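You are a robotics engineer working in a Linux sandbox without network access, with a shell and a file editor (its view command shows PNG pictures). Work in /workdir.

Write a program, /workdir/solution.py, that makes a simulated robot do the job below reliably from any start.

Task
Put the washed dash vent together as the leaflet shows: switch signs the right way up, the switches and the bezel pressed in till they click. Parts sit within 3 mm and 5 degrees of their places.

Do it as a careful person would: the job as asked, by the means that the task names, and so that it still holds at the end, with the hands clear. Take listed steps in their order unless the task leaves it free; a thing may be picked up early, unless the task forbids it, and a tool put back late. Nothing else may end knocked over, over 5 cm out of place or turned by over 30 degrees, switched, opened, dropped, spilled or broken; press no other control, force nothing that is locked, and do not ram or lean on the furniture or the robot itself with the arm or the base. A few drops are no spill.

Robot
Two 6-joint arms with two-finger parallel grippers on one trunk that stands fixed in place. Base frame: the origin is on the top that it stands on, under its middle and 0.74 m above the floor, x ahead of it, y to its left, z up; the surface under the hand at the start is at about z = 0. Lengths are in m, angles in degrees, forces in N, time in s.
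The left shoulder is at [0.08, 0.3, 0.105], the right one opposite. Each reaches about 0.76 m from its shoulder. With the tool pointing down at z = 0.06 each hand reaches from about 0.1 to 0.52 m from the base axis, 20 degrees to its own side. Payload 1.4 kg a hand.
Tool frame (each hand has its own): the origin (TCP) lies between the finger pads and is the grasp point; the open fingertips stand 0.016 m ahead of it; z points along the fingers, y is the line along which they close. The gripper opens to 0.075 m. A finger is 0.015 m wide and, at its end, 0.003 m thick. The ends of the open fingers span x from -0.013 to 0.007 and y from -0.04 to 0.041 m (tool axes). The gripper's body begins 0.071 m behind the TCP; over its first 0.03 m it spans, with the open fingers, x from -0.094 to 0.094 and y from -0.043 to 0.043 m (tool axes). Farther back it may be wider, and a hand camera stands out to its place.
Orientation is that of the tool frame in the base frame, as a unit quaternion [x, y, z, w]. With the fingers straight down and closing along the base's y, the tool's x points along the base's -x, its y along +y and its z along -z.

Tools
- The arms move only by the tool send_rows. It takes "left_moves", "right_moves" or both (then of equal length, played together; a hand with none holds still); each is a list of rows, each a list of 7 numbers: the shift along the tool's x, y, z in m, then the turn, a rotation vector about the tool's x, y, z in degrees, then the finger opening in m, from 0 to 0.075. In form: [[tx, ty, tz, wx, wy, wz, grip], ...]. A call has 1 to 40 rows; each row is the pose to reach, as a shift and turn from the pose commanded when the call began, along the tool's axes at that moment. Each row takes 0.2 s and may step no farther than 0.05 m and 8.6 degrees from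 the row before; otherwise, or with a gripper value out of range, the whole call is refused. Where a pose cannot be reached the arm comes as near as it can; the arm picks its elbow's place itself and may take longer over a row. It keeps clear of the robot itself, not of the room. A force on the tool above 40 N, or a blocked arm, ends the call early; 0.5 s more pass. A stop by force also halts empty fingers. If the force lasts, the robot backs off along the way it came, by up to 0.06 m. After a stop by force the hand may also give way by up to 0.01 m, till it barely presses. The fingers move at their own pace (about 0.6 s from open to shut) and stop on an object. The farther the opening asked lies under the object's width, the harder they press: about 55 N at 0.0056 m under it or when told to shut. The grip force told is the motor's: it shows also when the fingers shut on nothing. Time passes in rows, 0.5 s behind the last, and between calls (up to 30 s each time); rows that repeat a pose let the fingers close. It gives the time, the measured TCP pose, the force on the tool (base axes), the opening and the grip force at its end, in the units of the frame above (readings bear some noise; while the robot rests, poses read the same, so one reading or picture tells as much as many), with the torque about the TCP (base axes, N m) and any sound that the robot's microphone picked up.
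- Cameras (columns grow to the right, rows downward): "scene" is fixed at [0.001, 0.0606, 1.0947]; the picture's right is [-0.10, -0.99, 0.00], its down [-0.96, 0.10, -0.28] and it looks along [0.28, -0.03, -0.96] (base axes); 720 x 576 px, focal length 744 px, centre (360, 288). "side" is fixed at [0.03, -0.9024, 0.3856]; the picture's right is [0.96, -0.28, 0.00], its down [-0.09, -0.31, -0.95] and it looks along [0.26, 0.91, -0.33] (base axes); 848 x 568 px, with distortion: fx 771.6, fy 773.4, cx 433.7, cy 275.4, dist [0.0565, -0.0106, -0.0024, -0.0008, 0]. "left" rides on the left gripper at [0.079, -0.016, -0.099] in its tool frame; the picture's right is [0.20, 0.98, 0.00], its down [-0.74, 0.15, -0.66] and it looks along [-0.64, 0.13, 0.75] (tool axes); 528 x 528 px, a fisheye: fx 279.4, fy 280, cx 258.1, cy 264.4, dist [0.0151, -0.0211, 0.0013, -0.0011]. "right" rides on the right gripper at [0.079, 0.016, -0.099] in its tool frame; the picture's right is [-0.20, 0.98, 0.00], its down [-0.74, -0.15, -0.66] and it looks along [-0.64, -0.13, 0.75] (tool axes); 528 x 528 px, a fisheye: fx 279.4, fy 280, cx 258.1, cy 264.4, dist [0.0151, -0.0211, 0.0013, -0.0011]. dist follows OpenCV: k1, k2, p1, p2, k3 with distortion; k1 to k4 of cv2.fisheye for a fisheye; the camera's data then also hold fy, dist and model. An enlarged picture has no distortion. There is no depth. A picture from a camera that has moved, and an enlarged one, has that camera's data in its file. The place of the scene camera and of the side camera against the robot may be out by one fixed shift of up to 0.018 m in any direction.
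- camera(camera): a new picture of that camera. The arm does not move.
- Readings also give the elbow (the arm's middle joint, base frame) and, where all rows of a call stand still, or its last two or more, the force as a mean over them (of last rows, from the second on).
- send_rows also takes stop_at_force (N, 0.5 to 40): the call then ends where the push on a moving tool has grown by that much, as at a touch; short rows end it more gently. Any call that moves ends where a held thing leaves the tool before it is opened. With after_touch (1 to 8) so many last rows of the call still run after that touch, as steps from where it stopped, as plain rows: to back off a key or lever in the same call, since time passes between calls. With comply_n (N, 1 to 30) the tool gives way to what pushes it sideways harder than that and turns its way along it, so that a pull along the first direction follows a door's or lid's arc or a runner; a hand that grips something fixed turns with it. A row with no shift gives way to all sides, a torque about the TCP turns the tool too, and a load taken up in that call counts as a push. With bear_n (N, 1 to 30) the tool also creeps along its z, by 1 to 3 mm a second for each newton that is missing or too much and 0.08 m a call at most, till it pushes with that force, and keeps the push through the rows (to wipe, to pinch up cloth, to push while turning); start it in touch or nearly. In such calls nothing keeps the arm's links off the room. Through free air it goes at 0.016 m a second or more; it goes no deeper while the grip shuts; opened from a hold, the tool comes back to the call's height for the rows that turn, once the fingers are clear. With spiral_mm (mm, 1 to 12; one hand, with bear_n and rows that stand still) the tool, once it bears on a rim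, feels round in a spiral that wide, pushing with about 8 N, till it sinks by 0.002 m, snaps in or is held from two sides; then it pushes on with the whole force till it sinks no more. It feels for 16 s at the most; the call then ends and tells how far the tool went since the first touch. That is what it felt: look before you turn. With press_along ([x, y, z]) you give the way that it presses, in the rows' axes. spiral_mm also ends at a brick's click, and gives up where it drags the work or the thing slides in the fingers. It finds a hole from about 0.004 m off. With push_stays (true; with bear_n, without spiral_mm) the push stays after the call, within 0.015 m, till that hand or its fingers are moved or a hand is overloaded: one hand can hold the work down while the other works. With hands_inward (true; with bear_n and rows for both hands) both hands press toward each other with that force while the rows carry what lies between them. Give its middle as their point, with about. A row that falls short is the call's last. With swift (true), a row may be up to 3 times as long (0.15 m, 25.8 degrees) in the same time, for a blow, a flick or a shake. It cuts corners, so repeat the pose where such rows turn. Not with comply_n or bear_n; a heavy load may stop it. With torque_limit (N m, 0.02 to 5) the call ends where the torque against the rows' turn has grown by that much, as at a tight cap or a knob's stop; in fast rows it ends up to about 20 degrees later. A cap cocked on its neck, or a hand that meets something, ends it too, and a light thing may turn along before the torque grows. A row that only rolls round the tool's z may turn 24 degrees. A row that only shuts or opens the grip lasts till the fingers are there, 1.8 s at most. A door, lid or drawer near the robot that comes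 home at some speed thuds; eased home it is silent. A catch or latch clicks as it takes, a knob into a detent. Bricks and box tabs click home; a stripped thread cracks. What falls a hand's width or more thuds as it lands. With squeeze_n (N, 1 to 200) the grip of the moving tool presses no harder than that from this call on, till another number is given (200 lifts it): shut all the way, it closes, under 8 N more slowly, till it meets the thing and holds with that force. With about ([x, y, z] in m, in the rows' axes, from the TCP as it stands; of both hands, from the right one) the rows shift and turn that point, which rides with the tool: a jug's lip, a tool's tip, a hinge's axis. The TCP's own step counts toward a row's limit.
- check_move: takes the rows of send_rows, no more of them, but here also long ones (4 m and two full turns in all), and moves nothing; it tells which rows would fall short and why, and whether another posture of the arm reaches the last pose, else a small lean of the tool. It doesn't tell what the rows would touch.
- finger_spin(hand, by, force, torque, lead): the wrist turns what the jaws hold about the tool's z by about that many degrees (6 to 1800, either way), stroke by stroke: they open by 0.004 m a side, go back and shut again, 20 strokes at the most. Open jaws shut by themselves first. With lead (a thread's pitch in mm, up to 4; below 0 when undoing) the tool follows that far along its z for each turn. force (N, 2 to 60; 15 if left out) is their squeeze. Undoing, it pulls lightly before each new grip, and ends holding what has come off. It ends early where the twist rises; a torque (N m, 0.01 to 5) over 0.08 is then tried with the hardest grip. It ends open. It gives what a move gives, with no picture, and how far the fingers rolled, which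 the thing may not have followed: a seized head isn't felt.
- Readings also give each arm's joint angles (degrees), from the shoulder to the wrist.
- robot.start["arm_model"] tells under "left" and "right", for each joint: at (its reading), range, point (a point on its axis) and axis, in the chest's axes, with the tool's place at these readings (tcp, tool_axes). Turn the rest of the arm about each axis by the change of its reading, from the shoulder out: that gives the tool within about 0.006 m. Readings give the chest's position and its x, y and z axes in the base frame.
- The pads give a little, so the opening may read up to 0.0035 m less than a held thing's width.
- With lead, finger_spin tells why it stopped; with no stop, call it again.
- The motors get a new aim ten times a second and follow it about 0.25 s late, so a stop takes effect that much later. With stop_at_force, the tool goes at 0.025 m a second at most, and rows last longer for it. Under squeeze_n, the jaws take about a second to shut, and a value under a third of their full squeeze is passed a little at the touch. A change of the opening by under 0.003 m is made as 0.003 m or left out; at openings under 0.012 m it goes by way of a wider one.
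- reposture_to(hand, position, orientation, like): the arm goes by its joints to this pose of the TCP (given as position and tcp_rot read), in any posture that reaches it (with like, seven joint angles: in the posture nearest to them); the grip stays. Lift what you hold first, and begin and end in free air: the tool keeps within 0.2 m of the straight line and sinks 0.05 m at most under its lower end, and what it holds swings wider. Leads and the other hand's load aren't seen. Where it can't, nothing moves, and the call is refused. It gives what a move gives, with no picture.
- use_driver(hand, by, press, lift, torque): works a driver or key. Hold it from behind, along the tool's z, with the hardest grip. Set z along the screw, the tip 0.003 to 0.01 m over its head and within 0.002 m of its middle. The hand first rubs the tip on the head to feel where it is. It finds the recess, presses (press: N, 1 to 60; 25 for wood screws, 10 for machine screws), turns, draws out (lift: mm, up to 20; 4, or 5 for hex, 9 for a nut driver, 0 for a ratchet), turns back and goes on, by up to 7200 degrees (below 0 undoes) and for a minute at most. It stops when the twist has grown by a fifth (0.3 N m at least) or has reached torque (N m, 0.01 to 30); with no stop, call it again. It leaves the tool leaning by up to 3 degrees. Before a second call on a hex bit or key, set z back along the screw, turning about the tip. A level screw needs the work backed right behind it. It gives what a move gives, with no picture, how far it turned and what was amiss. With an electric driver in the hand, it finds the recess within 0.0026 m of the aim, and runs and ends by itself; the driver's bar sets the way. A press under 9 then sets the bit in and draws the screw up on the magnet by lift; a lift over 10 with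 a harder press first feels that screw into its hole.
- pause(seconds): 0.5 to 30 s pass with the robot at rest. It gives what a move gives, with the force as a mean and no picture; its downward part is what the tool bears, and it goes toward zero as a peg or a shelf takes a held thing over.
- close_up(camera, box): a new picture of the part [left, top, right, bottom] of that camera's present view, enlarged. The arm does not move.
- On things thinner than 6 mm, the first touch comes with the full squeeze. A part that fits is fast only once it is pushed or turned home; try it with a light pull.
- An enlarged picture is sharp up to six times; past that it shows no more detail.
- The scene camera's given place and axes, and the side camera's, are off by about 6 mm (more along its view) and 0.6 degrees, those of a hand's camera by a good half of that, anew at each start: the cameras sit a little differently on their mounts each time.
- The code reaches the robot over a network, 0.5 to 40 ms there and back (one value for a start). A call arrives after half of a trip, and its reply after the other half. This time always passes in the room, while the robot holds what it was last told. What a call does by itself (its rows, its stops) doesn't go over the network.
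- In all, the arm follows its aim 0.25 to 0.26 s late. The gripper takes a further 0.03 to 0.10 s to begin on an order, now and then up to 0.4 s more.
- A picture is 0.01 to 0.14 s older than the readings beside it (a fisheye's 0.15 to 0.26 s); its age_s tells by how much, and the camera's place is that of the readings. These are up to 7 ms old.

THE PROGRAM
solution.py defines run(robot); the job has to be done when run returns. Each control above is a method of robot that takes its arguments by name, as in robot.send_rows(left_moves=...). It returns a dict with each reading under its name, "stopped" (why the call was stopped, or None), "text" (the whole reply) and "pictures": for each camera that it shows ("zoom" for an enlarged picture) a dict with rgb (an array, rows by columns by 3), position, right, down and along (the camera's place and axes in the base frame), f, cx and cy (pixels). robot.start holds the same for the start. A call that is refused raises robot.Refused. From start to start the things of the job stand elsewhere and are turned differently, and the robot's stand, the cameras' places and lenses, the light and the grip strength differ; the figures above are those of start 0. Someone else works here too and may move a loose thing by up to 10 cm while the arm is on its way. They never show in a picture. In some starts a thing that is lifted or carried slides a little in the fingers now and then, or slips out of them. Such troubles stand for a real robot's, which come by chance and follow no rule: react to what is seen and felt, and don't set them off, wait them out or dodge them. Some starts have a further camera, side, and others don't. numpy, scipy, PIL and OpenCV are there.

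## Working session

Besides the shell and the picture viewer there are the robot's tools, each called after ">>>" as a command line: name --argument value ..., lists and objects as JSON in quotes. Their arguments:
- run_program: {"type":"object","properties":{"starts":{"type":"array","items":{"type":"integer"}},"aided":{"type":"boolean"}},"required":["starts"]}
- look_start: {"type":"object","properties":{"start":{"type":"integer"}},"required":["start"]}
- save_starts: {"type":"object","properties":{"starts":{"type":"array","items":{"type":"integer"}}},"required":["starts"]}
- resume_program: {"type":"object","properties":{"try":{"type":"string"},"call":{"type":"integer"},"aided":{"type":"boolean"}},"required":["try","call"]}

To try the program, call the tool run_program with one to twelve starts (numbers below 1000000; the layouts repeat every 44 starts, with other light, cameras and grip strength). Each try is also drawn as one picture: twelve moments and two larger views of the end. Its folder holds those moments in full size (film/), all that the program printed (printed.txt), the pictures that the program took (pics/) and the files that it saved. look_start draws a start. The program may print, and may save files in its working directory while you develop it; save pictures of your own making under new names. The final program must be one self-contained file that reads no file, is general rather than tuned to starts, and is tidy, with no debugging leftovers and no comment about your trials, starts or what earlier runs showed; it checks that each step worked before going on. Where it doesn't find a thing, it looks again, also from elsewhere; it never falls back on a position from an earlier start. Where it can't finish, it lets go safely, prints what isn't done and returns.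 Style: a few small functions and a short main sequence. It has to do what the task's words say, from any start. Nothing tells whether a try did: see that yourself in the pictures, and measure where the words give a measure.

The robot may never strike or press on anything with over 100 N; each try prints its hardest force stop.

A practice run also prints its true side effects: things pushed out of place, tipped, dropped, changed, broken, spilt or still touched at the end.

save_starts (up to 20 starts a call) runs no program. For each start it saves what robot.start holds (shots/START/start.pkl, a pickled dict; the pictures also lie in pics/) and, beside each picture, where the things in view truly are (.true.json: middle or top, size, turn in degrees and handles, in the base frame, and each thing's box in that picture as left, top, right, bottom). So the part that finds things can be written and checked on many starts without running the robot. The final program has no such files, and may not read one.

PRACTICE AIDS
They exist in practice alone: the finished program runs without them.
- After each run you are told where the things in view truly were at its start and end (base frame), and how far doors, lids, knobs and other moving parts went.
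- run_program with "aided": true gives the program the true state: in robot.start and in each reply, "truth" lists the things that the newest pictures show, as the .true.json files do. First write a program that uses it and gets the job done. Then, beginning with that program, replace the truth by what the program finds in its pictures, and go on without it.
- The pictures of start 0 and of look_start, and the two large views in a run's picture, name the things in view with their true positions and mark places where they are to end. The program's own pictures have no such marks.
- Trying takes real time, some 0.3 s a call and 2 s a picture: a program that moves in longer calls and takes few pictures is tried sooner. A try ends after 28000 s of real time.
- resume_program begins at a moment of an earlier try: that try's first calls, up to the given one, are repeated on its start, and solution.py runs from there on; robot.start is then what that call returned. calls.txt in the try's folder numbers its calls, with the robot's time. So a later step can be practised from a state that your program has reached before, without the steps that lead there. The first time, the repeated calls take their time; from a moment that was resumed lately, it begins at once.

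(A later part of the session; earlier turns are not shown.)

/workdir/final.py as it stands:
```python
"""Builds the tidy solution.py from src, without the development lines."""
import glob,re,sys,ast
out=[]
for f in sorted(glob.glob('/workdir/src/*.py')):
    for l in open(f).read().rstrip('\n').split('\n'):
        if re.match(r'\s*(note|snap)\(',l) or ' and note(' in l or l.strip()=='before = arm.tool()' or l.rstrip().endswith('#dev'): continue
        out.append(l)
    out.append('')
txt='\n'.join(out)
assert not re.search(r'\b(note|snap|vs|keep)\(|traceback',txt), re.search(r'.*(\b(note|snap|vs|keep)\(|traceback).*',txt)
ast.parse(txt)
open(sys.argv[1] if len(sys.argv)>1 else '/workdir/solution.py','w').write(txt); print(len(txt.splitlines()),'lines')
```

```bash
cd /workdir; cat src/j_bench.py src/k_seeing.py
```

```text
# ---------------------------------------------------------------- the bench

LOOKOUTS = [(-90, 90), (110, 90), (0, 380), (250, 300), (-170, 200), (0, 0)]     # where each hand looks, on its own side


def viewpoints(slant, distances=(200, 240, 280), rolls=(0,)):
    """Poses of a tool whose camera looks at the origin, from that many degrees off the upright."""
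    return [turn(y=180 - slant) @ shift(z=-distance) @ turn(z=roll) @ turn(y=aside) @ shift(-79, 0, 99)
            for distance in distances for roll in rolls for aside in (22, 10, 0)]


STEEP, SHALLOW, FROM_AFAR = viewpoints(30), viewpoints(45), viewpoints(55, (280, 340, 400), range(0, 360, 45))
BROADSIDE = yaws((45, 135, 70, 90, 110, 250, 270, 290, 225, 315))


class Bench:
    """The robot, and what it knows of the things on the table."""

    def __init__(self, robot):
        self.scene, self.arms = SceneCamera(robot), [Arm(robot, side) for side in ("left", "right")]
        self.base, self.leaflet = self.scene.base(), self.scene.leaflet()
        self.fixed = [(SURROUNDS, np.eye(4)), (TRUNK, self.base), (LEAFLET_STAND, self.leaflet)]
        self.parts, self.missed, self.stale, self.dropped = [], [], True, False
        self.watcher = None     # the arm whose camera looks at a vane in the other hand
        self.latest = self.arms[0], PARKED      # the arm that was last sent somewhere, and its posture there
        for arm in self.arms:
            arm.base = self.base

    def other(self, arm):
        return self.arms[arm is self.arms[0]]

    def holder(self, part):
        return next((arm for arm in self.arms if arm.load is part), None)

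    def lying(self, without=None):
        """The parts that no hand holds."""
        return [part for part in self.parts if part is not without and not self.holder(part)]

    def loose(self, kind):
        return [part for part in self.parts if part.kind is kind and not part.seated]

    def forget(self, part):
        self.parts.remove(part)
        self.missed.append(part)
        self.stale = True

    def ground(self, without=None):
        return Ground(self.fixed + [(part.shape, part.frame) for part in self.lying(without)])

    def go(self, arm, joints):
        if arm.chain.room(joints) < 1:
            raise Setback(f"the {arm.side} arm can't reach there")
        arm.travel(route(arm, self.other(arm), self.ground(), joints))

    def park(self, arm):
        if np.abs(arm.joints - PARKED).max() > 5:
            self.go(arm, PARKED)

    def visit(self, arm, tool):
        """Takes a hand to a pose, with an empty other arm out of its way, and finds where it truly is."""
        if not self.other(arm).load:
            self.park(self.other(arm))
        self.latest = arm, arm.solve(tool)
        self.go(*self.latest)
        if arm.mounted < 0.7 and not arm.load:
            arm.find_mount()
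        self.locate(arm)

    def approach(self, arms, tools, opening, depth=0):
        """Takes an empty hand to the easiest of these poses that is clear, and from which it could go that deep."""
        ground, costs = self.ground(), []
        free = ground.clearance(place(tools, np.vstack(hand_points(opening))), 40) > 30
        for arm in arms:
            joints, other = arm.solve(tools), self.other(arm)
            clear = (arm_clear(arm, ground, joints) > 0) & (not other.load or apart(arm.balls(joints), other.balls(other.joints)) > 30)
            cost = strain(arm, joints) + strain(arm, arm.solve(shift(z=-depth) @ tools)) + 5 * tools[:, 2, 2] + tools[:, 2, 3] / 100
            costs.append(np.where(free & clear, cost + norm(joints - arm.joints, axis=1) / 80, np.inf))
        if np.isinf(np.min(costs)):
            raise Setback("no hand gets there")
        side, way = np.unravel_index(np.argmin(costs), np.shape(costs))
        arms[side].grip = opening
        self.visit(arms[side], tools[way])
        return arms[side], tools[way]

    def overlook(self, arms, frame, sides=EVERY_WAY, views=STEEP + SHALLOW):
        """Takes a hand to where its camera has a good view of a place, from one of these sides; gives its arm."""
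        return self.approach(arms, (frame @ sides[:, None] @ views).reshape(-1, 4, 4), 40)[0]

    def hiding(self, arm, without=None):
        """The things that may hide something from a hand's camera, with their poses in its frame."""
        near = [part for part in self.lying(without) if norm(part.frame[:2, 3] - arm.tool()[:2, 3]) < 160 or part.on_housing()]
        held = [(arm.load.shape, inv(arm.hold["pose"] @ arm.mount))] if arm.load not in (None, without) else []
        other = self.other(arm)
        return [(part.shape, inv(arm.eye()) @ part.frame) for part in near] + held + [
            (hand_shape(round(other.opening)), inv(arm.eye()) @ other.tool())]

    def locate(self, arm):
        """Corrects an arm's errors from where its camera sees the housing and the racks."""
        picture, expected, hiding = arm.look(), inv(arm.eye()), self.hiding(arm)
        doubt = 4 * arm.doubt_at(np.eye(4)) + spread(1, 1, 1, 0.05, 0.05, 0.05)
        fit = search_edges(picture, FIXTURES, [expected], 12, doubt, hiding, 2, 2)
        if fit.support < 0.72 and len(picture.edges_of(FIXTURES, expected, hiding)[0]) > 300:
            wider = search_widely(picture, FIXTURES, expected, arm.eye_slopes() @ FIRST_DOUBT @ arm.eye_slopes().T, hiding)
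            note("  locate wider %.2f %.2f" % (fit.support, wider.support))
            if wider.support > max(fit.support + 0.1, 0.7):
                fit, arm.doubt = wider, arm.doubt + FIRST_DOUBT / 4
            elif fit.support < 0.58:
                raise Setback(f"the {arm.side} camera doesn't make out the housing and the racks")
        before = arm.tool()
        if fit.support > 0.62 and fit.least > 0.4 and fit.count > 60:
            arm.learn(fit)
        note("  locate", arm.side, "%.2f %.2f" % (fit.support, fit.least), fit.count, gap(before, arm.tool()))

    def register(self, arm, picture):
        """Corrects an arm's errors from a close picture of the housing."""
        doubt = 4 * arm.doubt_at(np.eye(4)) + spread(0.5, 0.5, 0.5, 0.05, 0.05, 0.05)
        fit = fit_edges(picture, HOUSING, inv(arm.eye()), doubt, self.hiding(arm), (12, 6, 3, 2))
        before = arm.tool()
        if fit.support > 0.6 and fit.count > 40:
            arm.learn(fit)
        note("  register %.2f" % fit.support, fit.count, gap(before, arm.tool()))

    def trust(self, camera, part):
        """Lowers a find's score where it can't lie, where none was found before, or where a close look should show it better."""
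        sunk = Ground(self.fixed).clearance(place(part.frame, part.shape.points)[:, None], 0) < -14
        if sunk.mean() > 0.2 or (camera is not self.scene and part.score < 0.5):
            part.score = 0
        elif camera is self.scene:
            part.score *= 0.6 ** sum(other.kind is part.kind and norm(other.middle() - part.middle()) < 10 for other in self.missed)
        return part

    def search(self, camera):
        """Looks through a camera for the parts that are still missing; after a drop, also on top of the housing."""
        bodies = [box(100, 294, (0, TOP)), box(50, 336, (0, 27)), place(self.leaflet @ LEANING, LEAFLET.corners)]
        bodies += [place(self.base, solid.corners) for solid in TRUNK.solids[1:]]
        bodies += [middle + box(*[1.4 * size] * 3) for arm in self.arms if arm is not camera
                   for middle, size in zip(arm.balls(arm.joints), BALLS)]
        seated = [place(part.frame, solid.corners) for part in self.parts if part.seated for solid in part.shape.solids]
        overview = Overview(camera)
        for region, hiding in [(~ON_TOP, bodies), (ON_TOP, seated)][:1 + self.dropped]:
            overview.keep_to(region, hiding)
            for kind, count in KINDS.items():
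                if missing := count - sum(part.kind is kind for part in self.parts):
                    self.parts += overview.find(kind, missing, self.lying(), functools.partial(self.trust, camera))
        note("survey", [(part.kind.name[:4], *part.frame[:3, 3].round().astype(int).tolist(), round(float(part.score), 2)) for part in self.lying() if not part.seated])

    def survey(self, kind):
        """Finds the loose parts anew. If none of this kind shows, the hands go and look."""
        for arm in self.arms:
            self.park(arm)
        self.parts, self.stale = [part for part in self.parts if part.seated], False
        self.search(self.scene)
        for (x, y), arm in itertools.product(LOOKOUTS, self.arms):
            if self.loose(kind):
                return
            with contextlib.suppress(Setback):
                self.search(self.overlook([arm], shift(x, arm.sign * y, 40)))
        raise Setback(f"no {kind.name} is to be seen")

# ---------------------------------------------------------------- looking closely

class Glance:
    """An enlarged picture of a hand's camera, in which a part is sought up to that many mm from where it was."""

    def __init__(self, bench, arm, part, margin):
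        self.picture, self.kind = arm.look(around(part.corners(), margin + 5)), part.kind
        if part.on_housing():
            bench.register(arm, self.picture)
        self.back, self.seated = inv(arm.eye()), [other for other in bench.parts if other.seated]
        self.hiding = bench.hiding(arm, part) + [(HOUSING if part.on_housing() else FIXTURES, self.back)]
        self.scale = self.picture.focal[0] / norm(place(self.back, part.middle()))

    def seek(self, guesses, reach, doubt, tries=4):
        """The best fit within reach mm of the guessed poses, with its pose in the work frame."""
        fit = search_edges(self.picture, self.kind.shape, self.back @ guesses, reach * self.scale, doubt, self.hiding,
                           tries=tries, possible=self.possible)
        fit = right_way_round(self.picture, self.kind, fit, self.hiding)
        fit.frame = inv(self.back) @ fit.frame
        return fit

    def possible(self, fit):
        """Whether the part would be clear of the housing and of the other parts there."""
        part = Part(self.kind, inv(self.back) @ fit.frame)
        return not (HOUSING.solids[0].pierced(place(part.frame, part.shape.points)) or any(part.holds(other.middle()) for other in self.seated))


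def right_way_round(picture, kind, fit, hiding=()):
    """A fit, or a turn of it that has the same outline and suits the sign better."""
    fits = [fit_edges(picture, kind.shape, fit.frame @ guise, spread(*[1] * 6), hiding, (4, 2)) for guise in kind.guises]
    len(fits) > 1 and note("  guises %.2f |" % fit.score, " ".join("%.2f" % one.score for one in fits))
    return best(fits) if best(fits).score > max(fits[0].score, fit.score, 0.5) + 0.05 else fit


def sight(bench, arm, part, off):
    """Finds a part again with a hand's camera. It may lie that many mm from where it was seen."""
    part.frame = shift(z=max(0, -part.corners()[:, 2].min())) @ part.frame
    glance, axes = Glance(bench, arm, part, off), pose(axes=part.frame[:3, :3])
    holder = bench.holder(part)
    raised, play = holder or part.on_housing(), 0.7 if part.at_home() else off
    doubt = told_in(axes, spread(play, play, *((off, 5, 5) if raised else (0.6, 2.5, 2.5)), play)) + 4 * arm.doubt_at(part.frame)
    fit = glance.seek(part.frame @ inv(axes) @ yaws(np.array((0, -0.6, 0.6)) * play) @ axes, off, doubt)
    if off > 5 and not raised and (fit.support < 0.65 or fit.score < 0.7 and not part.at_home() or not part.sighted):
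        anyhow = glance.seek(lying_at(part.kind, part.middle()), part.kind.leeway - 4, spread(5, 5, 5, 8, 8, 8), tries=14)
        note("  sight any %.2f %.2f" % (anyhow.support, anyhow.least), "first %.2f %.2f" % (fit.support, fit.least))
        fit = anyhow if anyhow.score > fit.score + (0.12 if part.sighted else 0.02) else fit
    note("  sight", part.kind.name, "%.2f %.2f" % (fit.support, fit.least), fit.count, np.r_[(fit.frame - part.frame)[:3, 3], gap(part.frame, fit.frame)[3:]], vs(part, fit.frame))
    snap("sight", glance.picture, [(part.shape, glance.back @ fit.frame)], glance.hiding, back=glance.back, guess=part.frame, off=off, kind=part.kind.name)
    if fit.score < 0.35 or fit.least < 0.25 and not part.sighted:
        if not raised:
            bench.forget(part)
        raise Setback(f"the {part.kind.name} is not where it was")
    turned = part.sighted and not part.is_near(fit.frame, np.inf, 25)
    part.move(fit.frame)
    part.sighted = True
    if turned:
        if holder:
            holder.hold["pose"], holder.play = inv(part.frame) @ holder.tool(), 3
        raise Setback(f"the {part.kind.name} doesn't lie as it did")


def check_hold(arm, picture=None, hiding=(), widely=True):
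    """Finds how a part lies in the fingers: as it did, unless it has plainly slid."""
    kind, back, play = arm.load.kind, inv(arm.mount), arm.play
    in_tool, pinched = inv(arm.hold["pose"]), shift(z=-PINCH) @ inv(arm.hold["pose"])
    picture = picture or arm.look(around(place(arm.tool() @ in_tool, kind.shape.corners), 12))
    scale = picture.focal[0] / norm((back @ in_tool)[:3, 3])
    doubt = told_in(pinched, spread(play, 0.4, play, 1.2, 1.7 * play, 0.8))
    fit = search_edges(picture, kind.shape, [back @ in_tool], play * scale, doubt, hiding, 3 if play > 1 else 1, 2)
    if fit.score < 0.7 and widely:
        guesses = [back @ shift(z=PINCH) @ turn(y=slid) @ turn(x=lean) @ pinched for slid in range(-42, 43, 6) for lean in (0, 11, -11)]
        slid = search_edges(picture, kind.shape, guesses, 18 * scale, told_in(pinched, spread(6, 0.7, 6, 4, 5, 1.5)), hiding, tries=10)
        note("  hold wider %.2f %.2f" % (slid.support, slid.least), slid.count, "first %.2f %.2f" % (fit.support, fit.least))
        fit = slid if slid.score > max(fit.score + 0.15, 0.62) and slid.support > fit.support + 0.08 else fit
    fit = right_way_round(picture, kind, fit, hiding)
    found = kind.twin(arm.mount @ fit.frame, in_tool)
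    note("  hold %.2f %.2f" % (fit.support, fit.least), fit.count, gap(np.eye(4), shift(z=-PINCH) @ found @ inv(pinched)), "op %.1f" % arm.opening, vs(arm.load, arm.eye() @ fit.frame))
    snap("hold", picture, [(kind.shape, fit.frame)], hiding, mount=arm.mount, taken=inv(in_tool), eye=arm.eye(), kind=kind.name)
    if fit.score > 0.45:
        arm.hold["pose"], arm.play = inv(found), 0.4 if fit.score > 0.65 else play
        if norm(gap(in_tool, found)[3:]) > 25:
            raise Setback(f"the {kind.name} doesn't lie in the fingers as it should")


def check_across(bench, arm):
    """Has the watcher find how a vane has slid and tipped in the fingers, whose own camera sees it only edge-on."""
    part, pinch, pinched = arm.load, arm.tool() @ shift(z=PINCH), shift(z=-PINCH) @ inv(arm.hold["pose"])
    part.frame = pinch @ pinched
    glance = Glance(bench, bench.watcher, part, 30)
    guesses = np.array([pinch @ turn(y=slid) @ pinched for slid in range(-24, 25, 4)])
    fit = glance.seek(guesses, 8, told_in(pinched, spread(4, 0.6, 4, 1.5, 4, 0.8)), tries=6)
    slid = gap(pinch, fit.frame @ inv(pinched)) * (1, 0, 1, 0, 1, 0)
    note("  across %.2f %.2f" % (fit.support, fit.least), fit.count, gap(pinch, fit.frame @ inv(pinched)), vs(part, fit.frame))
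    snap("across", glance.picture, [(part.shape, glance.back @ fit.frame)], glance.hiding, back=glance.back, pinch=pinch, pinched=pinched, kind=part.kind.name)
    if fit.score > 0.55:
        arm.hold["pose"] = inv(shift(z=PINCH) @ twist(slid) @ pinched)


def aim_at(bench, arm, goal):
    """Looks at the held part and the housing together; tells how far the part is from a pose."""
    corners = place(np.array([goal, arm.tool() @ inv(arm.hold["pose"])]), arm.load.shape.corners).reshape(-1, 3)
    picture = arm.look(around(np.vstack([corners, goal[:3, 3] + box(70, 70, 0)]), 8))
    bench.register(arm, picture)
    check_hold(arm, picture, [(HOUSING, inv(arm.eye()))], widely=not bench.watcher)
    if bench.watcher:
        check_across(bench, arm)
    note("  aim off", gap(goal, arm.tool() @ inv(arm.hold["pose"])))
    return gap(goal, arm.tool() @ inv(arm.hold["pose"]))


def caught_at(kind, seat):
    """Poses in which a part may be caught on its way into its seat."""
    return np.array([shift(z=up) @ seat @ turn(x=roll) @ turn(y=pitch) for up in np.arange(2, kind.travel + 12, 8)
                     for roll in (0, 12, -12, 28, -28) for pitch in (0, 6, -6, 14, -14, 24, -24)])


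def inspect(bench, part, seat):
    """Looks at a part on the housing, from several sides if need be, and tells whether it is in its seat."""
    for needed in (0.7, 0.6, 0.6, 0.5):
        arm = bench.overlook(bench.arms, pose(part.frame[:3, 3], seat[:3, :3]), BROADSIDE[2:-2], STEEP)
        glance = Glance(bench, arm, part, 25)
        fit = glance.seek(seat[None], 0.5, spread(0.7, 0.5, 0.7, 3, 1, 0.7) + arm.doubt_at(seat), tries=1)
        note("  inspect", part.kind.name, "seat %.2f %.2f" % (fit.support, fit.least), fit.count, gap(seat, fit.frame), vs(part, seat))
        snap("inspect", glance.picture, [(part.shape, glance.back @ fit.frame)], glance.hiding, back=glance.back, seat=seat, kind=part.kind.name)
        if fit.support < 0.6:
            astray = best(glance.seek(guesses, 15, spread(4, 4, 4, 10, 6, 6), tries=25)
                          for guesses in (caught_at(part.kind, seat), lying_at(part.kind, part.middle())))
            note("  astray %.2f %.2f" % (astray.support, astray.least), astray.count, gap(seat, astray.frame), vs(part, astray.frame))
            snap("astray", glance.picture, [(part.shape, glance.back @ astray.frame)], glance.hiding)
            fit = astray if astray.score > max(fit.support + 0.1, needed) else fit
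        if fit.support > 0.52:
            part.move(fit.frame)
            return part.is_near(seat, 3.5, 10)
        arm.shunned.append(arm.joints)
    bench.forget(part)
    bench.dropped = True
    raise Setback(f"the {part.kind.name} is not to be seen on the housing")
```

```bash
cd /workdir; cat src/l_skills.py src/m_main.py; cat x_dev.py x_r1.py
```

```text
# ---------------------------------------------------------------- taking and putting

def stance(bench, arm, part, frame, grip, skews=SQUARE):
    """The tool's pose for a part at a pose, how high above that the way is free, and the skew that it takes."""
    ground = bench.ground(part)
    options = [(*stances(arm, ground, part.shape, frame[None], np.array([grip]), *skew, skews is SKEWED), skew) for skew in skews]
    costs, tools, lifts, skew = min(options, key=lambda option: option[0][0])
    if np.isinf(costs[0]):
        raise Setback(f"the {arm.side} hand has no room at the {part.kind.name}")
    return tools[0], lifts[0], skew


def holds(arm, grip):
    return max(grip["width"] - 4, 1.2) < arm.opening < grip["width"] + 2.5


def close_on(arm, part, grip):
    """Shuts the fingers on a part. It comes into line between them or jams askew, in which case it can't be seated so."""
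    arm.set_grip(0)
    note("  closed %.1f of %.1f" % (arm.opening, grip["width"]))
    if not holds(arm, grip):
        arm.set_grip(grip["width"] + 2 * SLACK)
        part.sighted = False
        raise Setback(f"the {arm.side} hand missed the {part.kind.name}")
    pinch = grip["pose"] @ shift(z=PINCH)
    off = gap(pinch, inv(part.frame) @ arm.tool() @ shift(z=PINCH))
    askew = norm(off[[3, 5]]) > 7 and arm.opening > grip["width"] - 0.45
    arm.load, arm.hold, arm.play = part, grip.copy(), 1.5
    arm.hold["pose"] = pinch @ twist(off * (1, 0, 1, askew, 1, askew)) @ shift(z=-PINCH)
    arm.hold["seats"] &= not askew
    askew and note("  askew", off)


def let_go(arm, frame, slack=SLACK):
    """Opens the fingers on a part that is to come to rest at a pose."""
    arm.load.frame, arm.load = frame, None
    arm.set_grip(arm.hold["width"] + 2 * slack)


def rise(arm, height):
    start = arm.tool()
    arm.glide(shift(z=min(height, 18)) @ start)
    if height > 20:
        arm.glide(shift(z=height) @ start, 20)


def back_off(arm):
    arm.glide(arm.tool() @ shift(z=-20))
    arm.glide(arm.tool() @ shift(z=-70), 15)


def pick(bench, arm, part, grip):
    arm.grip = grip["width"] + 2 * SLACK
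    tool, lift, skew = stance(bench, arm, part, part.frame, grip, SKEWED)
    note("pick", part.kind.name, arm.side, part.frame[:3, 3], "width", grip["width"], "tool z", tool[:3, 2] * 10, skew)
    bench.visit(arm, shift(z=lift) @ tool)
    sight(bench, arm, part, 12)
    tool, lift, _ = stance(bench, arm, part, part.frame, grip, [skew])
    above = part.corners()[:, 2].max() + 8 - place(tool, (0, 0, 16))[2]
    arm.reach(shift(z=min(above, lift)) @ tool, 12)
    sight(bench, arm, part, 4)
    tool, lift, _ = stance(bench, arm, part, part.frame, grip, [skew])
    arm.reach(tool)
    if norm(gap(tool, arm.tool())[:3]) > 6:
        raise Setback(f"the {arm.side} hand doesn't get to the {part.kind.name}")
    if grip["floor"] and (floor := bench.ground(part).clearance(place(arm.tool(), hand_points(round(arm.opening))[0]), 1)) < 11:
        arm.glide(shift(z=-floor - 3.5) @ arm.tool())
    close_on(arm, part, grip)
    rise(arm, lift)
    check_hold(arm)


def bring(bench, arm, frame):
    """Takes the held part to where it is free above a pose, and tells how high that is."""
    lift = stance(bench, arm, arm.load, frame, arm.hold)[1]
    bench.visit(arm, shift(z=lift) @ frame @ arm.hold["pose"])
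    return lift


def put_down(bench, arm, frame):
    note("put down", arm.load.kind.name, frame[:3, 3])
    lift = bring(bench, arm, frame)
    check_hold(arm)
    tool = stance(bench, arm, arm.load, frame, arm.hold)[0]
    arm.reach(shift(z=12) @ tool, 12)
    arm.glide(shift(z=-2.5) @ tool, 4)
    let_go(arm, frame)
    rise(arm, lift)


def set_aside(bench, arm):
    """Puts the held part on the table in whichever way is easiest."""
    part, ground = arm.load, bench.ground()
    frames = table_poses(bench.arms, ground, part.kind, (part.kind.rests[:, None] @ EITHER_WAY).reshape(-1, 4, 4))
    costs = efforts(bench.arms, ground, part.shape, frames, np.array([arm.hold]))[bench.arms.index(arm), :, 0]
    put_down(bench, arm, frames[costs.argmin()])
    part.sighted = False


def hand_over(bench, giver, frame, grip):
    note("hand over", giver.load.kind.name, "from", giver.side)
    part, taker = giver.load, bench.other(giver)
    bench.visit(giver, frame @ giver.hold["pose"])
    check_hold(giver)
    part.frame, taker.grip = giver.tool() @ inv(giver.hold["pose"]), grip["width"] + 2 * SLACK
    bench.go(taker, taker.solve(part.frame @ grip["pose"] @ shift(z=-90)))
    bench.locate(taker)
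    for off, behind in ((16, 25), (4, 0)):
        sight(bench, taker, part, off)
        taker.reach(part.frame @ grip["pose"] @ shift(z=-behind), 10 if behind else 6)
    close_on(taker, part, grip)
    let_go(giver, part.frame)
    back_off(giver)
    bench.park(giver)
    check_hold(taker)


# ---------------------------------------------------------------- seating

def hover(bench, arm, goal, height):
    """Holds a part still at that height over a pose, and looks how it is placed."""
    arm.reach(shift(z=height) @ goal @ arm.hold["pose"], 12)
    arm.settle(shift(z=height) @ goal @ arm.hold["pose"])
    aim_at(bench, arm, goal)


def lower(bench, arm, goal, beyond):
    """Lowers a part to a pose, aiming that far beyond it, and tells how far off it has come to rest."""
    arm.glide(shift(z=-beyond) @ goal @ arm.hold["pose"], 3.5)
    return aim_at(bench, arm, goal)


def drop_in(bench, arm, seat, mouth):
    """Sets a vane's tabs on their slots, lets it go and nudges it to both sides, so that it drops."""
    for along in (0, 0, 1.5, -1.5, 3, -3):
        hover(bench, arm, mouth @ shift(x=along), 20)
        off = lower(bench, arm, mouth @ shift(x=along), 2)
        if 2 < off[2] < 7:
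            off = lower(bench, arm, mouth @ shift(x=along), 5)
        if off[2] < 2 and abs(off[0]) < 1.3 and abs(off[1]) < 3.5 and norm(off[3:]) < 6:
            break
    else:
        raise Setback(f"the {arm.load.kind.name} doesn't go in")
    let_go(arm, seat, 3)
    start = shift(z=-3) @ arm.tool()
    for side in (1, -1, 0):
        arm.glide(start @ shift(y=side * 7), 2)
    arm.set_grip(arm.hold["width"] + 2 * SLACK)


def feel_in(bench, arm, seat, mouth):
    """Sets a part on the mouth of its place, feels round till it sinks in, and lets it go in its seat."""
    for _ in range(3):
        hover(bench, arm, mouth, 8)
        height = lower(bench, arm, mouth, 7)[2]
        if height > -3:
            if not arm.send([arm.aim] * 3, bear_n=6, spiral_mm=3, press_along=(-arm.tool()[2, :3]).tolist()):
                arm.send([arm.solve(shift(z=-15) @ arm.tool())], stop_at_force=1)
            height = aim_at(bench, arm, mouth)[2]
        if height < -1.5 and lower(bench, arm, seat, 2)[2] < max(5, arm.load.kind.travel / 2):
            return let_go(arm, seat, 4)
    raise Setback(f"the {arm.load.kind.name} doesn't go in")


def fit_in(bench, arm, seat, twin):
    """Puts the held part in its seat; twin is the pose at the seat's mouth in which its grip was planned."""
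    kind, mouth = arm.load.kind, shift(z=arm.load.kind.travel) @ seat
    arm.hold["pose"] = inv(mouth) @ twin @ arm.hold["pose"]
    note("seat", kind.name, arm.side, mouth[:3, 3], "tool z", (mouth @ arm.hold["pose"])[:3, 2] * 10)
    for one in bench.arms:
        one.clicked = False
    bring(bench, arm, mouth)
    bench.watcher = None
    if kind.name.endswith("vane"):
        with contextlib.suppress(Setback):
            bench.watcher = bench.overlook([bench.other(arm)], mouth, BROADSIDE, FROM_AFAR)
        note("  watcher", bench.watcher and (bench.watcher.eye()[:3, 3], bench.watcher.joints))
    aim_at(bench, arm, mouth)
    (drop_in if kind.name.endswith("vane") else feel_in)(bench, arm, seat, mouth)
    rise(arm, 35)


def press(arm):
    """Presses straight down, harder and harder, till it clicks or the force is high; then eases off."""
    start = arm.aim
    for aim in arm.chain.solve(pose(np.outer(np.arange(8, 121, 8), (0, 0, -1))) @ arm.chain.forward(start)):
        if arm.chain.room(aim) < 0.5 or arm.send([aim] * 3) or arm.clicked or arm.force[2] > 37:
            break
        note("   press", arm.force, place(arm.tool(), (0, 0, 16)))
    note("  pressed", arm.clicked, arm.force, place(arm.tool(), (0, 0, 16)))
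    arm.send(arm.spaced([arm.aim, start, start], 20))


def come_down(bench, spot, opening, depth):
    """Brings the fingertips of a hand that could go that much deeper to 5 mm over a place; gives the arm and its pose there."""
    tools = np.array([shift(z=45) @ spot @ way @ turn(y=180 + tilt) @ shift(z=-16) for way in EITHER_WAY for tilt in (0, 12, -12)])
    arm, tool = bench.approach(bench.arms, tools, opening, 45 + depth)
    arm.reach(shift(z=-30) @ tool, 12)
    bench.register(arm, arm.look(spot[:3, 3] + box(110, 110, 0)))
    arm.reach(shift(z=-40) @ tool)
    return arm, shift(z=-45) @ tool


def straighten(bench, seat):
    """Squeezes the knob of a slider that leans in its slots."""
    arm, tool = come_down(bench, shift(z=0.5) @ seat, 22, 0)
    arm.settle(tool)
    note("  straighten", gap(tool, arm.tool()))
    for opening in (0, 22):
        arm.set_grip(opening)
    rise(arm, 30)


def press_home(bench, kind, seat):
    """Presses a part with the fingertips until it clicks; a next try is made in another posture."""
    arm, tool = come_down(bench, seat, kind.push, 90)
    arm.glide(tool)
    press(arm)
    rise(arm, 30)
    arm.shunned.append(bench.latest[1])

# ---------------------------------------------------------------- the job

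SLIDERS = [(SLIDER, shift(0, y, 72.5) @ ACROSS) for y in (67, -67)]     # they tip easily, so they are looked at again
JOB = [*((SHORT, shift(0, y, 42.8)) for y in (86, 48, -48, -86)),
       *SLIDERS,
       *((LONG, shift(x, y, 72.5) @ ACROSS) for y in (67, -67) for x in (23, -23)),
       *((THUMBWHEEL, shift(0, y, 62)) for y in (131, -131)),
       (HAZARD_SWITCH, shift(27, 0, 81)), (DEMISTER_SWITCH, shift(0, 0, 81)), (LOCK_SWITCH, shift(-27, 0, 81)),
       *SLIDERS, (FRONT, shift(z=75.5)), *SLIDERS]


def calibrate(bench, arm):
    """Finds a hand's camera on its hand, and the arm's errors over the housing."""
    for x, y in ((0, 160), (-20, 0)):
        bench.overlook([arm], shift(x, arm.sign * y, TOP + 20))


def next_step(bench, part, seat):
    ground, grips = bench.ground(part), part.kind.grips
    if holder := bench.holder(part):
        grips = np.append(grips, holder.hold)
        starts = np.full((2, len(grips)), np.inf)
        starts[bench.arms.index(holder), -1] = 0
    else:
        starts = efforts(bench.arms, ground, part.shape, part.frame[None], grips, SKEWED)[:, 0]
    return plan(bench.arms, ground, part, grips, starts, shift(z=part.kind.travel) @ seat @ part.kind.twins)


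def advance(bench, part, seat):
    """Takes a part one step nearer to its seat."""
    if not (part.sighted or part.on_housing() or bench.holder(part)):
        sight(bench, bench.overlook(bench.arms, shift(*part.middle())), part, 12)
    step = next_step(bench, part, seat)
    if step.arm.load is not part:
        pick(bench, step.arm, part, step.grip)
    elif step.action == "table":
        put_down(bench, step.arm, step.frame)
    elif step.action == "hand":
        hand_over(bench, step.arm, step.frame, step.next_grip)
    else:
        fit_in(bench, step.arm, seat, step.frame)


def choose(bench, kind, seat):
    """The part to go on with: one that is in this seat or under way, else the least tried of its kind."""
    for part in bench.parts:
        if part.kind is kind and (part.is_near(seat, 1, 1) if part.seated else bench.holder(part) or part.on_housing()):
            return part
    for part in bench.loose(kind):
        if part.tries >= 4:
            bench.forget(part)
    if bench.stale or not bench.loose(kind):
        bench.survey(kind)
    return min(bench.loose(kind), key=lambda part: (part.tries, -part.score))


def install(bench, kind, seat):
    """Sees to it that a part of this kind sits upright in this seat and, if it is one that clicks, has clicked."""
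    part = choose(bench, kind, seat)
    part.seated, part.tries = False, part.tries + 1
    if part.tries % 4 == 0 and bench.holder(part):
        set_aside(bench, bench.holder(part))
    for _ in range(8):
        if bench.holder(part) or not part.on_housing() or not inspect(bench, part, seat):
            advance(bench, part, seat)
        elif kind is SLIDER and not part.is_near(seat, 3.5, 3):
            straighten(bench, seat)
        elif kind.push is not None and not any(arm.clicked for arm in bench.arms):
            press_home(bench, kind, seat)
        else:
            part.frame, part.seated = seat, True
            return
    raise Setback(f"the {kind.name} doesn't get to its place")


def withdraw(bench, arm):
    """Takes a hand clear of what it was at, and finds out whether it still holds its part."""
    arm.send([arm.aim])
    if (part := arm.load) and not holds(arm, arm.hold):
        let_go(arm, arm.tool() @ inv(arm.hold["pose"]))
        bench.dropped = True
        if not part.on_housing() or part.middle()[2] > TOP + 40:
            bench.forget(part)
    if not arm.load and bench.other(arm).load and norm((arm.tool() - bench.other(arm).tool())[:3, 3]) < 100:
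        back_off(arm)
    if (room := bench.ground().clearance(place(arm.tool(), bulk(arm)), MARGIN)) < MARGIN:
        rise(arm, min(MARGIN + 10 - room, 60))


def persist(bench, action, *arguments, tries=4):
    """Does something, and after each setback again in another posture; tells whether it got done."""
    for arm in bench.arms:
        arm.shunned.clear()
    for _ in range(tries):
        try:
            action(bench, *arguments)
            return True
        except Exception as trouble:
            note("SETBACK", repr(trouble), [(one.name, one.lineno) for one in traceback.extract_tb(trouble.__traceback__)[-4:]])
            print("setback:", trouble)
        arm, posture = bench.latest
        arm.shunned.append(posture)
        for arm in bench.arms:
                withdraw(bench, arm)
    return False


def run(robot):
    bench, steps = Bench(robot), list(JOB)
    for arm in bench.arms:
        persist(bench, calibrate, arm)
    while steps and persist(bench, install, *steps[0], tries=12):
        steps.pop(0)
    for arm in bench.arms:
        if arm.load:
            persist(bench, set_aside, arm)
        persist(bench, Bench.park, arm)
    missing = [kind.name for kind, count in KINDS.items() if sum(part.kind is kind and part.seated for part in bench.parts) < count]
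    print("not done: " + ", ".join(missing) if missing else "the vent is put together")
import os, time, pickle, sys, traceback
np.set_printoptions(precision=1, suppress=True, linewidth=200)
_log=open('log.txt','w'); _clock=[0.0]; _t0=time.time(); _truth=[[]]; _W=[None]; _n=[0]
def note(*a): print('%6.1f'%_clock[0],*a,file=_log,flush=True)
sys.stderr=_log
ALL=[SHORT]*4+[SLIDER]*2+[LONG]*4+[THUMBWHEEL]*2+[HAZARD_SWITCH,DEMISTER_SWITCH,LOCK_SWITCH,FRONT]
class Spy:
    def __init__(s,robot):
        s.robot,s.start,s.Refused=robot,robot.start,robot.Refused; _truth[0]=T=robot.start.get('truth',[])
        for nm,dy,ds in (('short vane',275,(-30,2,34,66)),('long vane',-275,(-20,12,76,140))):
            for t in T:
                if t['name']==nm and t['tilt']==0 and _W[0] is None:
                    c=np.array(t['centre'])*1000; xs=[c[0]-d for d in ds if abs((c[0]-d-20+25)%50-25)<1.5 and 200<c[0]-d<330]
                    if xs: _W[0]=np.array([xs[0],c[1]+dy,0])
    def __getattr__(s,name):
        def call(**k):
            r=getattr(s.robot,name)(**k); _n[0]+=1; _clock[0]=r.get('clock',_clock[0])
            if r.get('truth') and r.get('pictures'): _truth[0]=r['truth']
            if name=='send_rows':
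                extra={a:b for a,b in k.items() if 'moves' not in a}
                if r['stopped'] or 'bear_n' in extra or any(w in r['text'] for w in ('click','thud','sound','heard')):
                    note('   CALL',_n[0],extra and list(extra),r['stopped'],'|',' / '.join(l[:260] for l in r['text'].splitlines() if not l.startswith(('left_','right_','chest','clock','truth')))[:500])
            return r
        return call
def true_of(part,frame=None):
    if _W[0] is None: return None
    frame=part.frame if frame is None else frame; cs=part.shape.corners; mid=place(frame,(cs.max(0)+cs.min(0))/2)
    T=[t for t in _truth[0] if t['name'].endswith(part.kind.name) and 'centre' in t]
    if not T: return None
    t=min(T,key=lambda t:norm(np.array(t['centre'])*1000-_W[0]-mid)); c=np.array(t['centre'])*1000-_W[0]
    return dict(centre=c,err=mid-c,tilt=t['tilt'],yaw=t['yaw'],mytilt=np.degrees(np.arccos(np.clip(frame[2,2],-1,1))))
def vs(part,frame=None):
    t=true_of(part,frame)
    return '' if t is None else 'TRUE %s err %s tilt %d/%d yaw %d'%(t['centre'].round(),t['err'],t['tilt'],t['mytilt'],t['yaw'])
def _draw(pic, items, others=()):
    im=np.clip(255*(pic.rgb[:,:,::-1]/255.)**0.7,0,255).astype(np.uint8).copy()
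    for k,(shape,frame) in enumerate(items):
        for u in pic.edges_of(shape,frame,others,most=250)[1]:
            cv2.circle(im,(int(round(u[0]*16)),int(round(u[1]*16))),10,[(0,255,0),(255,0,255)][k%2],-1,cv2.LINE_AA,4)
    return im
_snaps=[0]
def _name(shape):
    for k,v in globals().items():
        if v is shape: return k
def snap(name,pic,items,others=(),**keep):
    _snaps[0]+=1; tag='s%03d_%s'%(_snaps[0],name); print('         [%s]'%tag,file=_log,flush=True)
    cv2.imwrite(tag+'.jpg',_draw(pic,items,others))
    if keep: pickle.dump(dict(keep,png=cv2.imencode('.png',pic.rgb)[1],blocked=cv2.imencode('.png',pic.blocked)[1],focal=pic.focal,centre=pic.centre,fisheye=pic.fisheye,
        items=[(_name(s),f) for s,f in items],others=[(_name(s),f) for s,f in others if _name(s)],truth=_truth[0],W=_W[0]),open(tag+'.pkl','wb'))
def _flat(o):
    if isinstance(o,(Kind,Shape)): return ('G',_name(o))
    if isinstance(o,Spy): return ('S',)
    return None
def keep(bench):
    memo={}
    def enc(o):
        if _flat(o): return _flat(o)
        if isinstance(o,list): return ('L',[enc(x) for x in o])
        if isinstance(o,tuple): return ('T',[enc(x) for x in o])
        if type(o).__name__ in ('Bench','Arm','Chain','Part','SceneCamera','Picture','Fit'):
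            if id(o) in memo: return ('R',id(o))
            memo[id(o)]=1; return ('O',type(o).__name__,id(o),{k:enc(v) for k,v in o.__dict__.items() if k not in('maps','reply')})
        return ('V',o)
    pickle.dump((enc(bench),_W[0]),open('state_%d.pkl'%_n[0],'wb')); note('state',_n[0])
def restore(robot,path):
    memo={}
    def dec(e):
        if e[0]=='G': return globals()[e[1]]
        if e[0]=='S': return robot
        if e[0]=='L': return [dec(x) for x in e[1]]
        if e[0]=='T': return tuple(dec(x) for x in e[1])
        if e[0]=='R': return memo[e[1]]
        if e[0]=='V': return e[1]
        o=memo[e[2]]=object.__new__(globals()[e[1]]); o.__dict__.update({k:dec(v) for k,v in e[3].items()}); e[1]=='Picture' and setattr(o,'maps',{}); return o
    e,_W[0]=pickle.load(open(path,'rb')); _n[0]=int(path.split('_')[-1][:-4]); return dec(e)
_run=run; _persist=persist
def persist(bench,action,*a,**k):
    r=_persist(bench,action,*a,**k)
    if action is install: note('done' if r else 'FAILED',a[0].name,a[1][:2,3],'real %.0f'%(time.time()-_t0)); keep(bench)
    return r
def run(robot): _run(Spy(robot))
```

```bash
cd /workdir; sed -i 's/tries=12):/tries=16):/' src/m_main.py; cp -r src bak/src_041; python3 final.py; python3 -m pyflakes solution.py 2>/dev/null | head; python3 -c "import solution"; nproc
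```

```text
1882 lines
2
```

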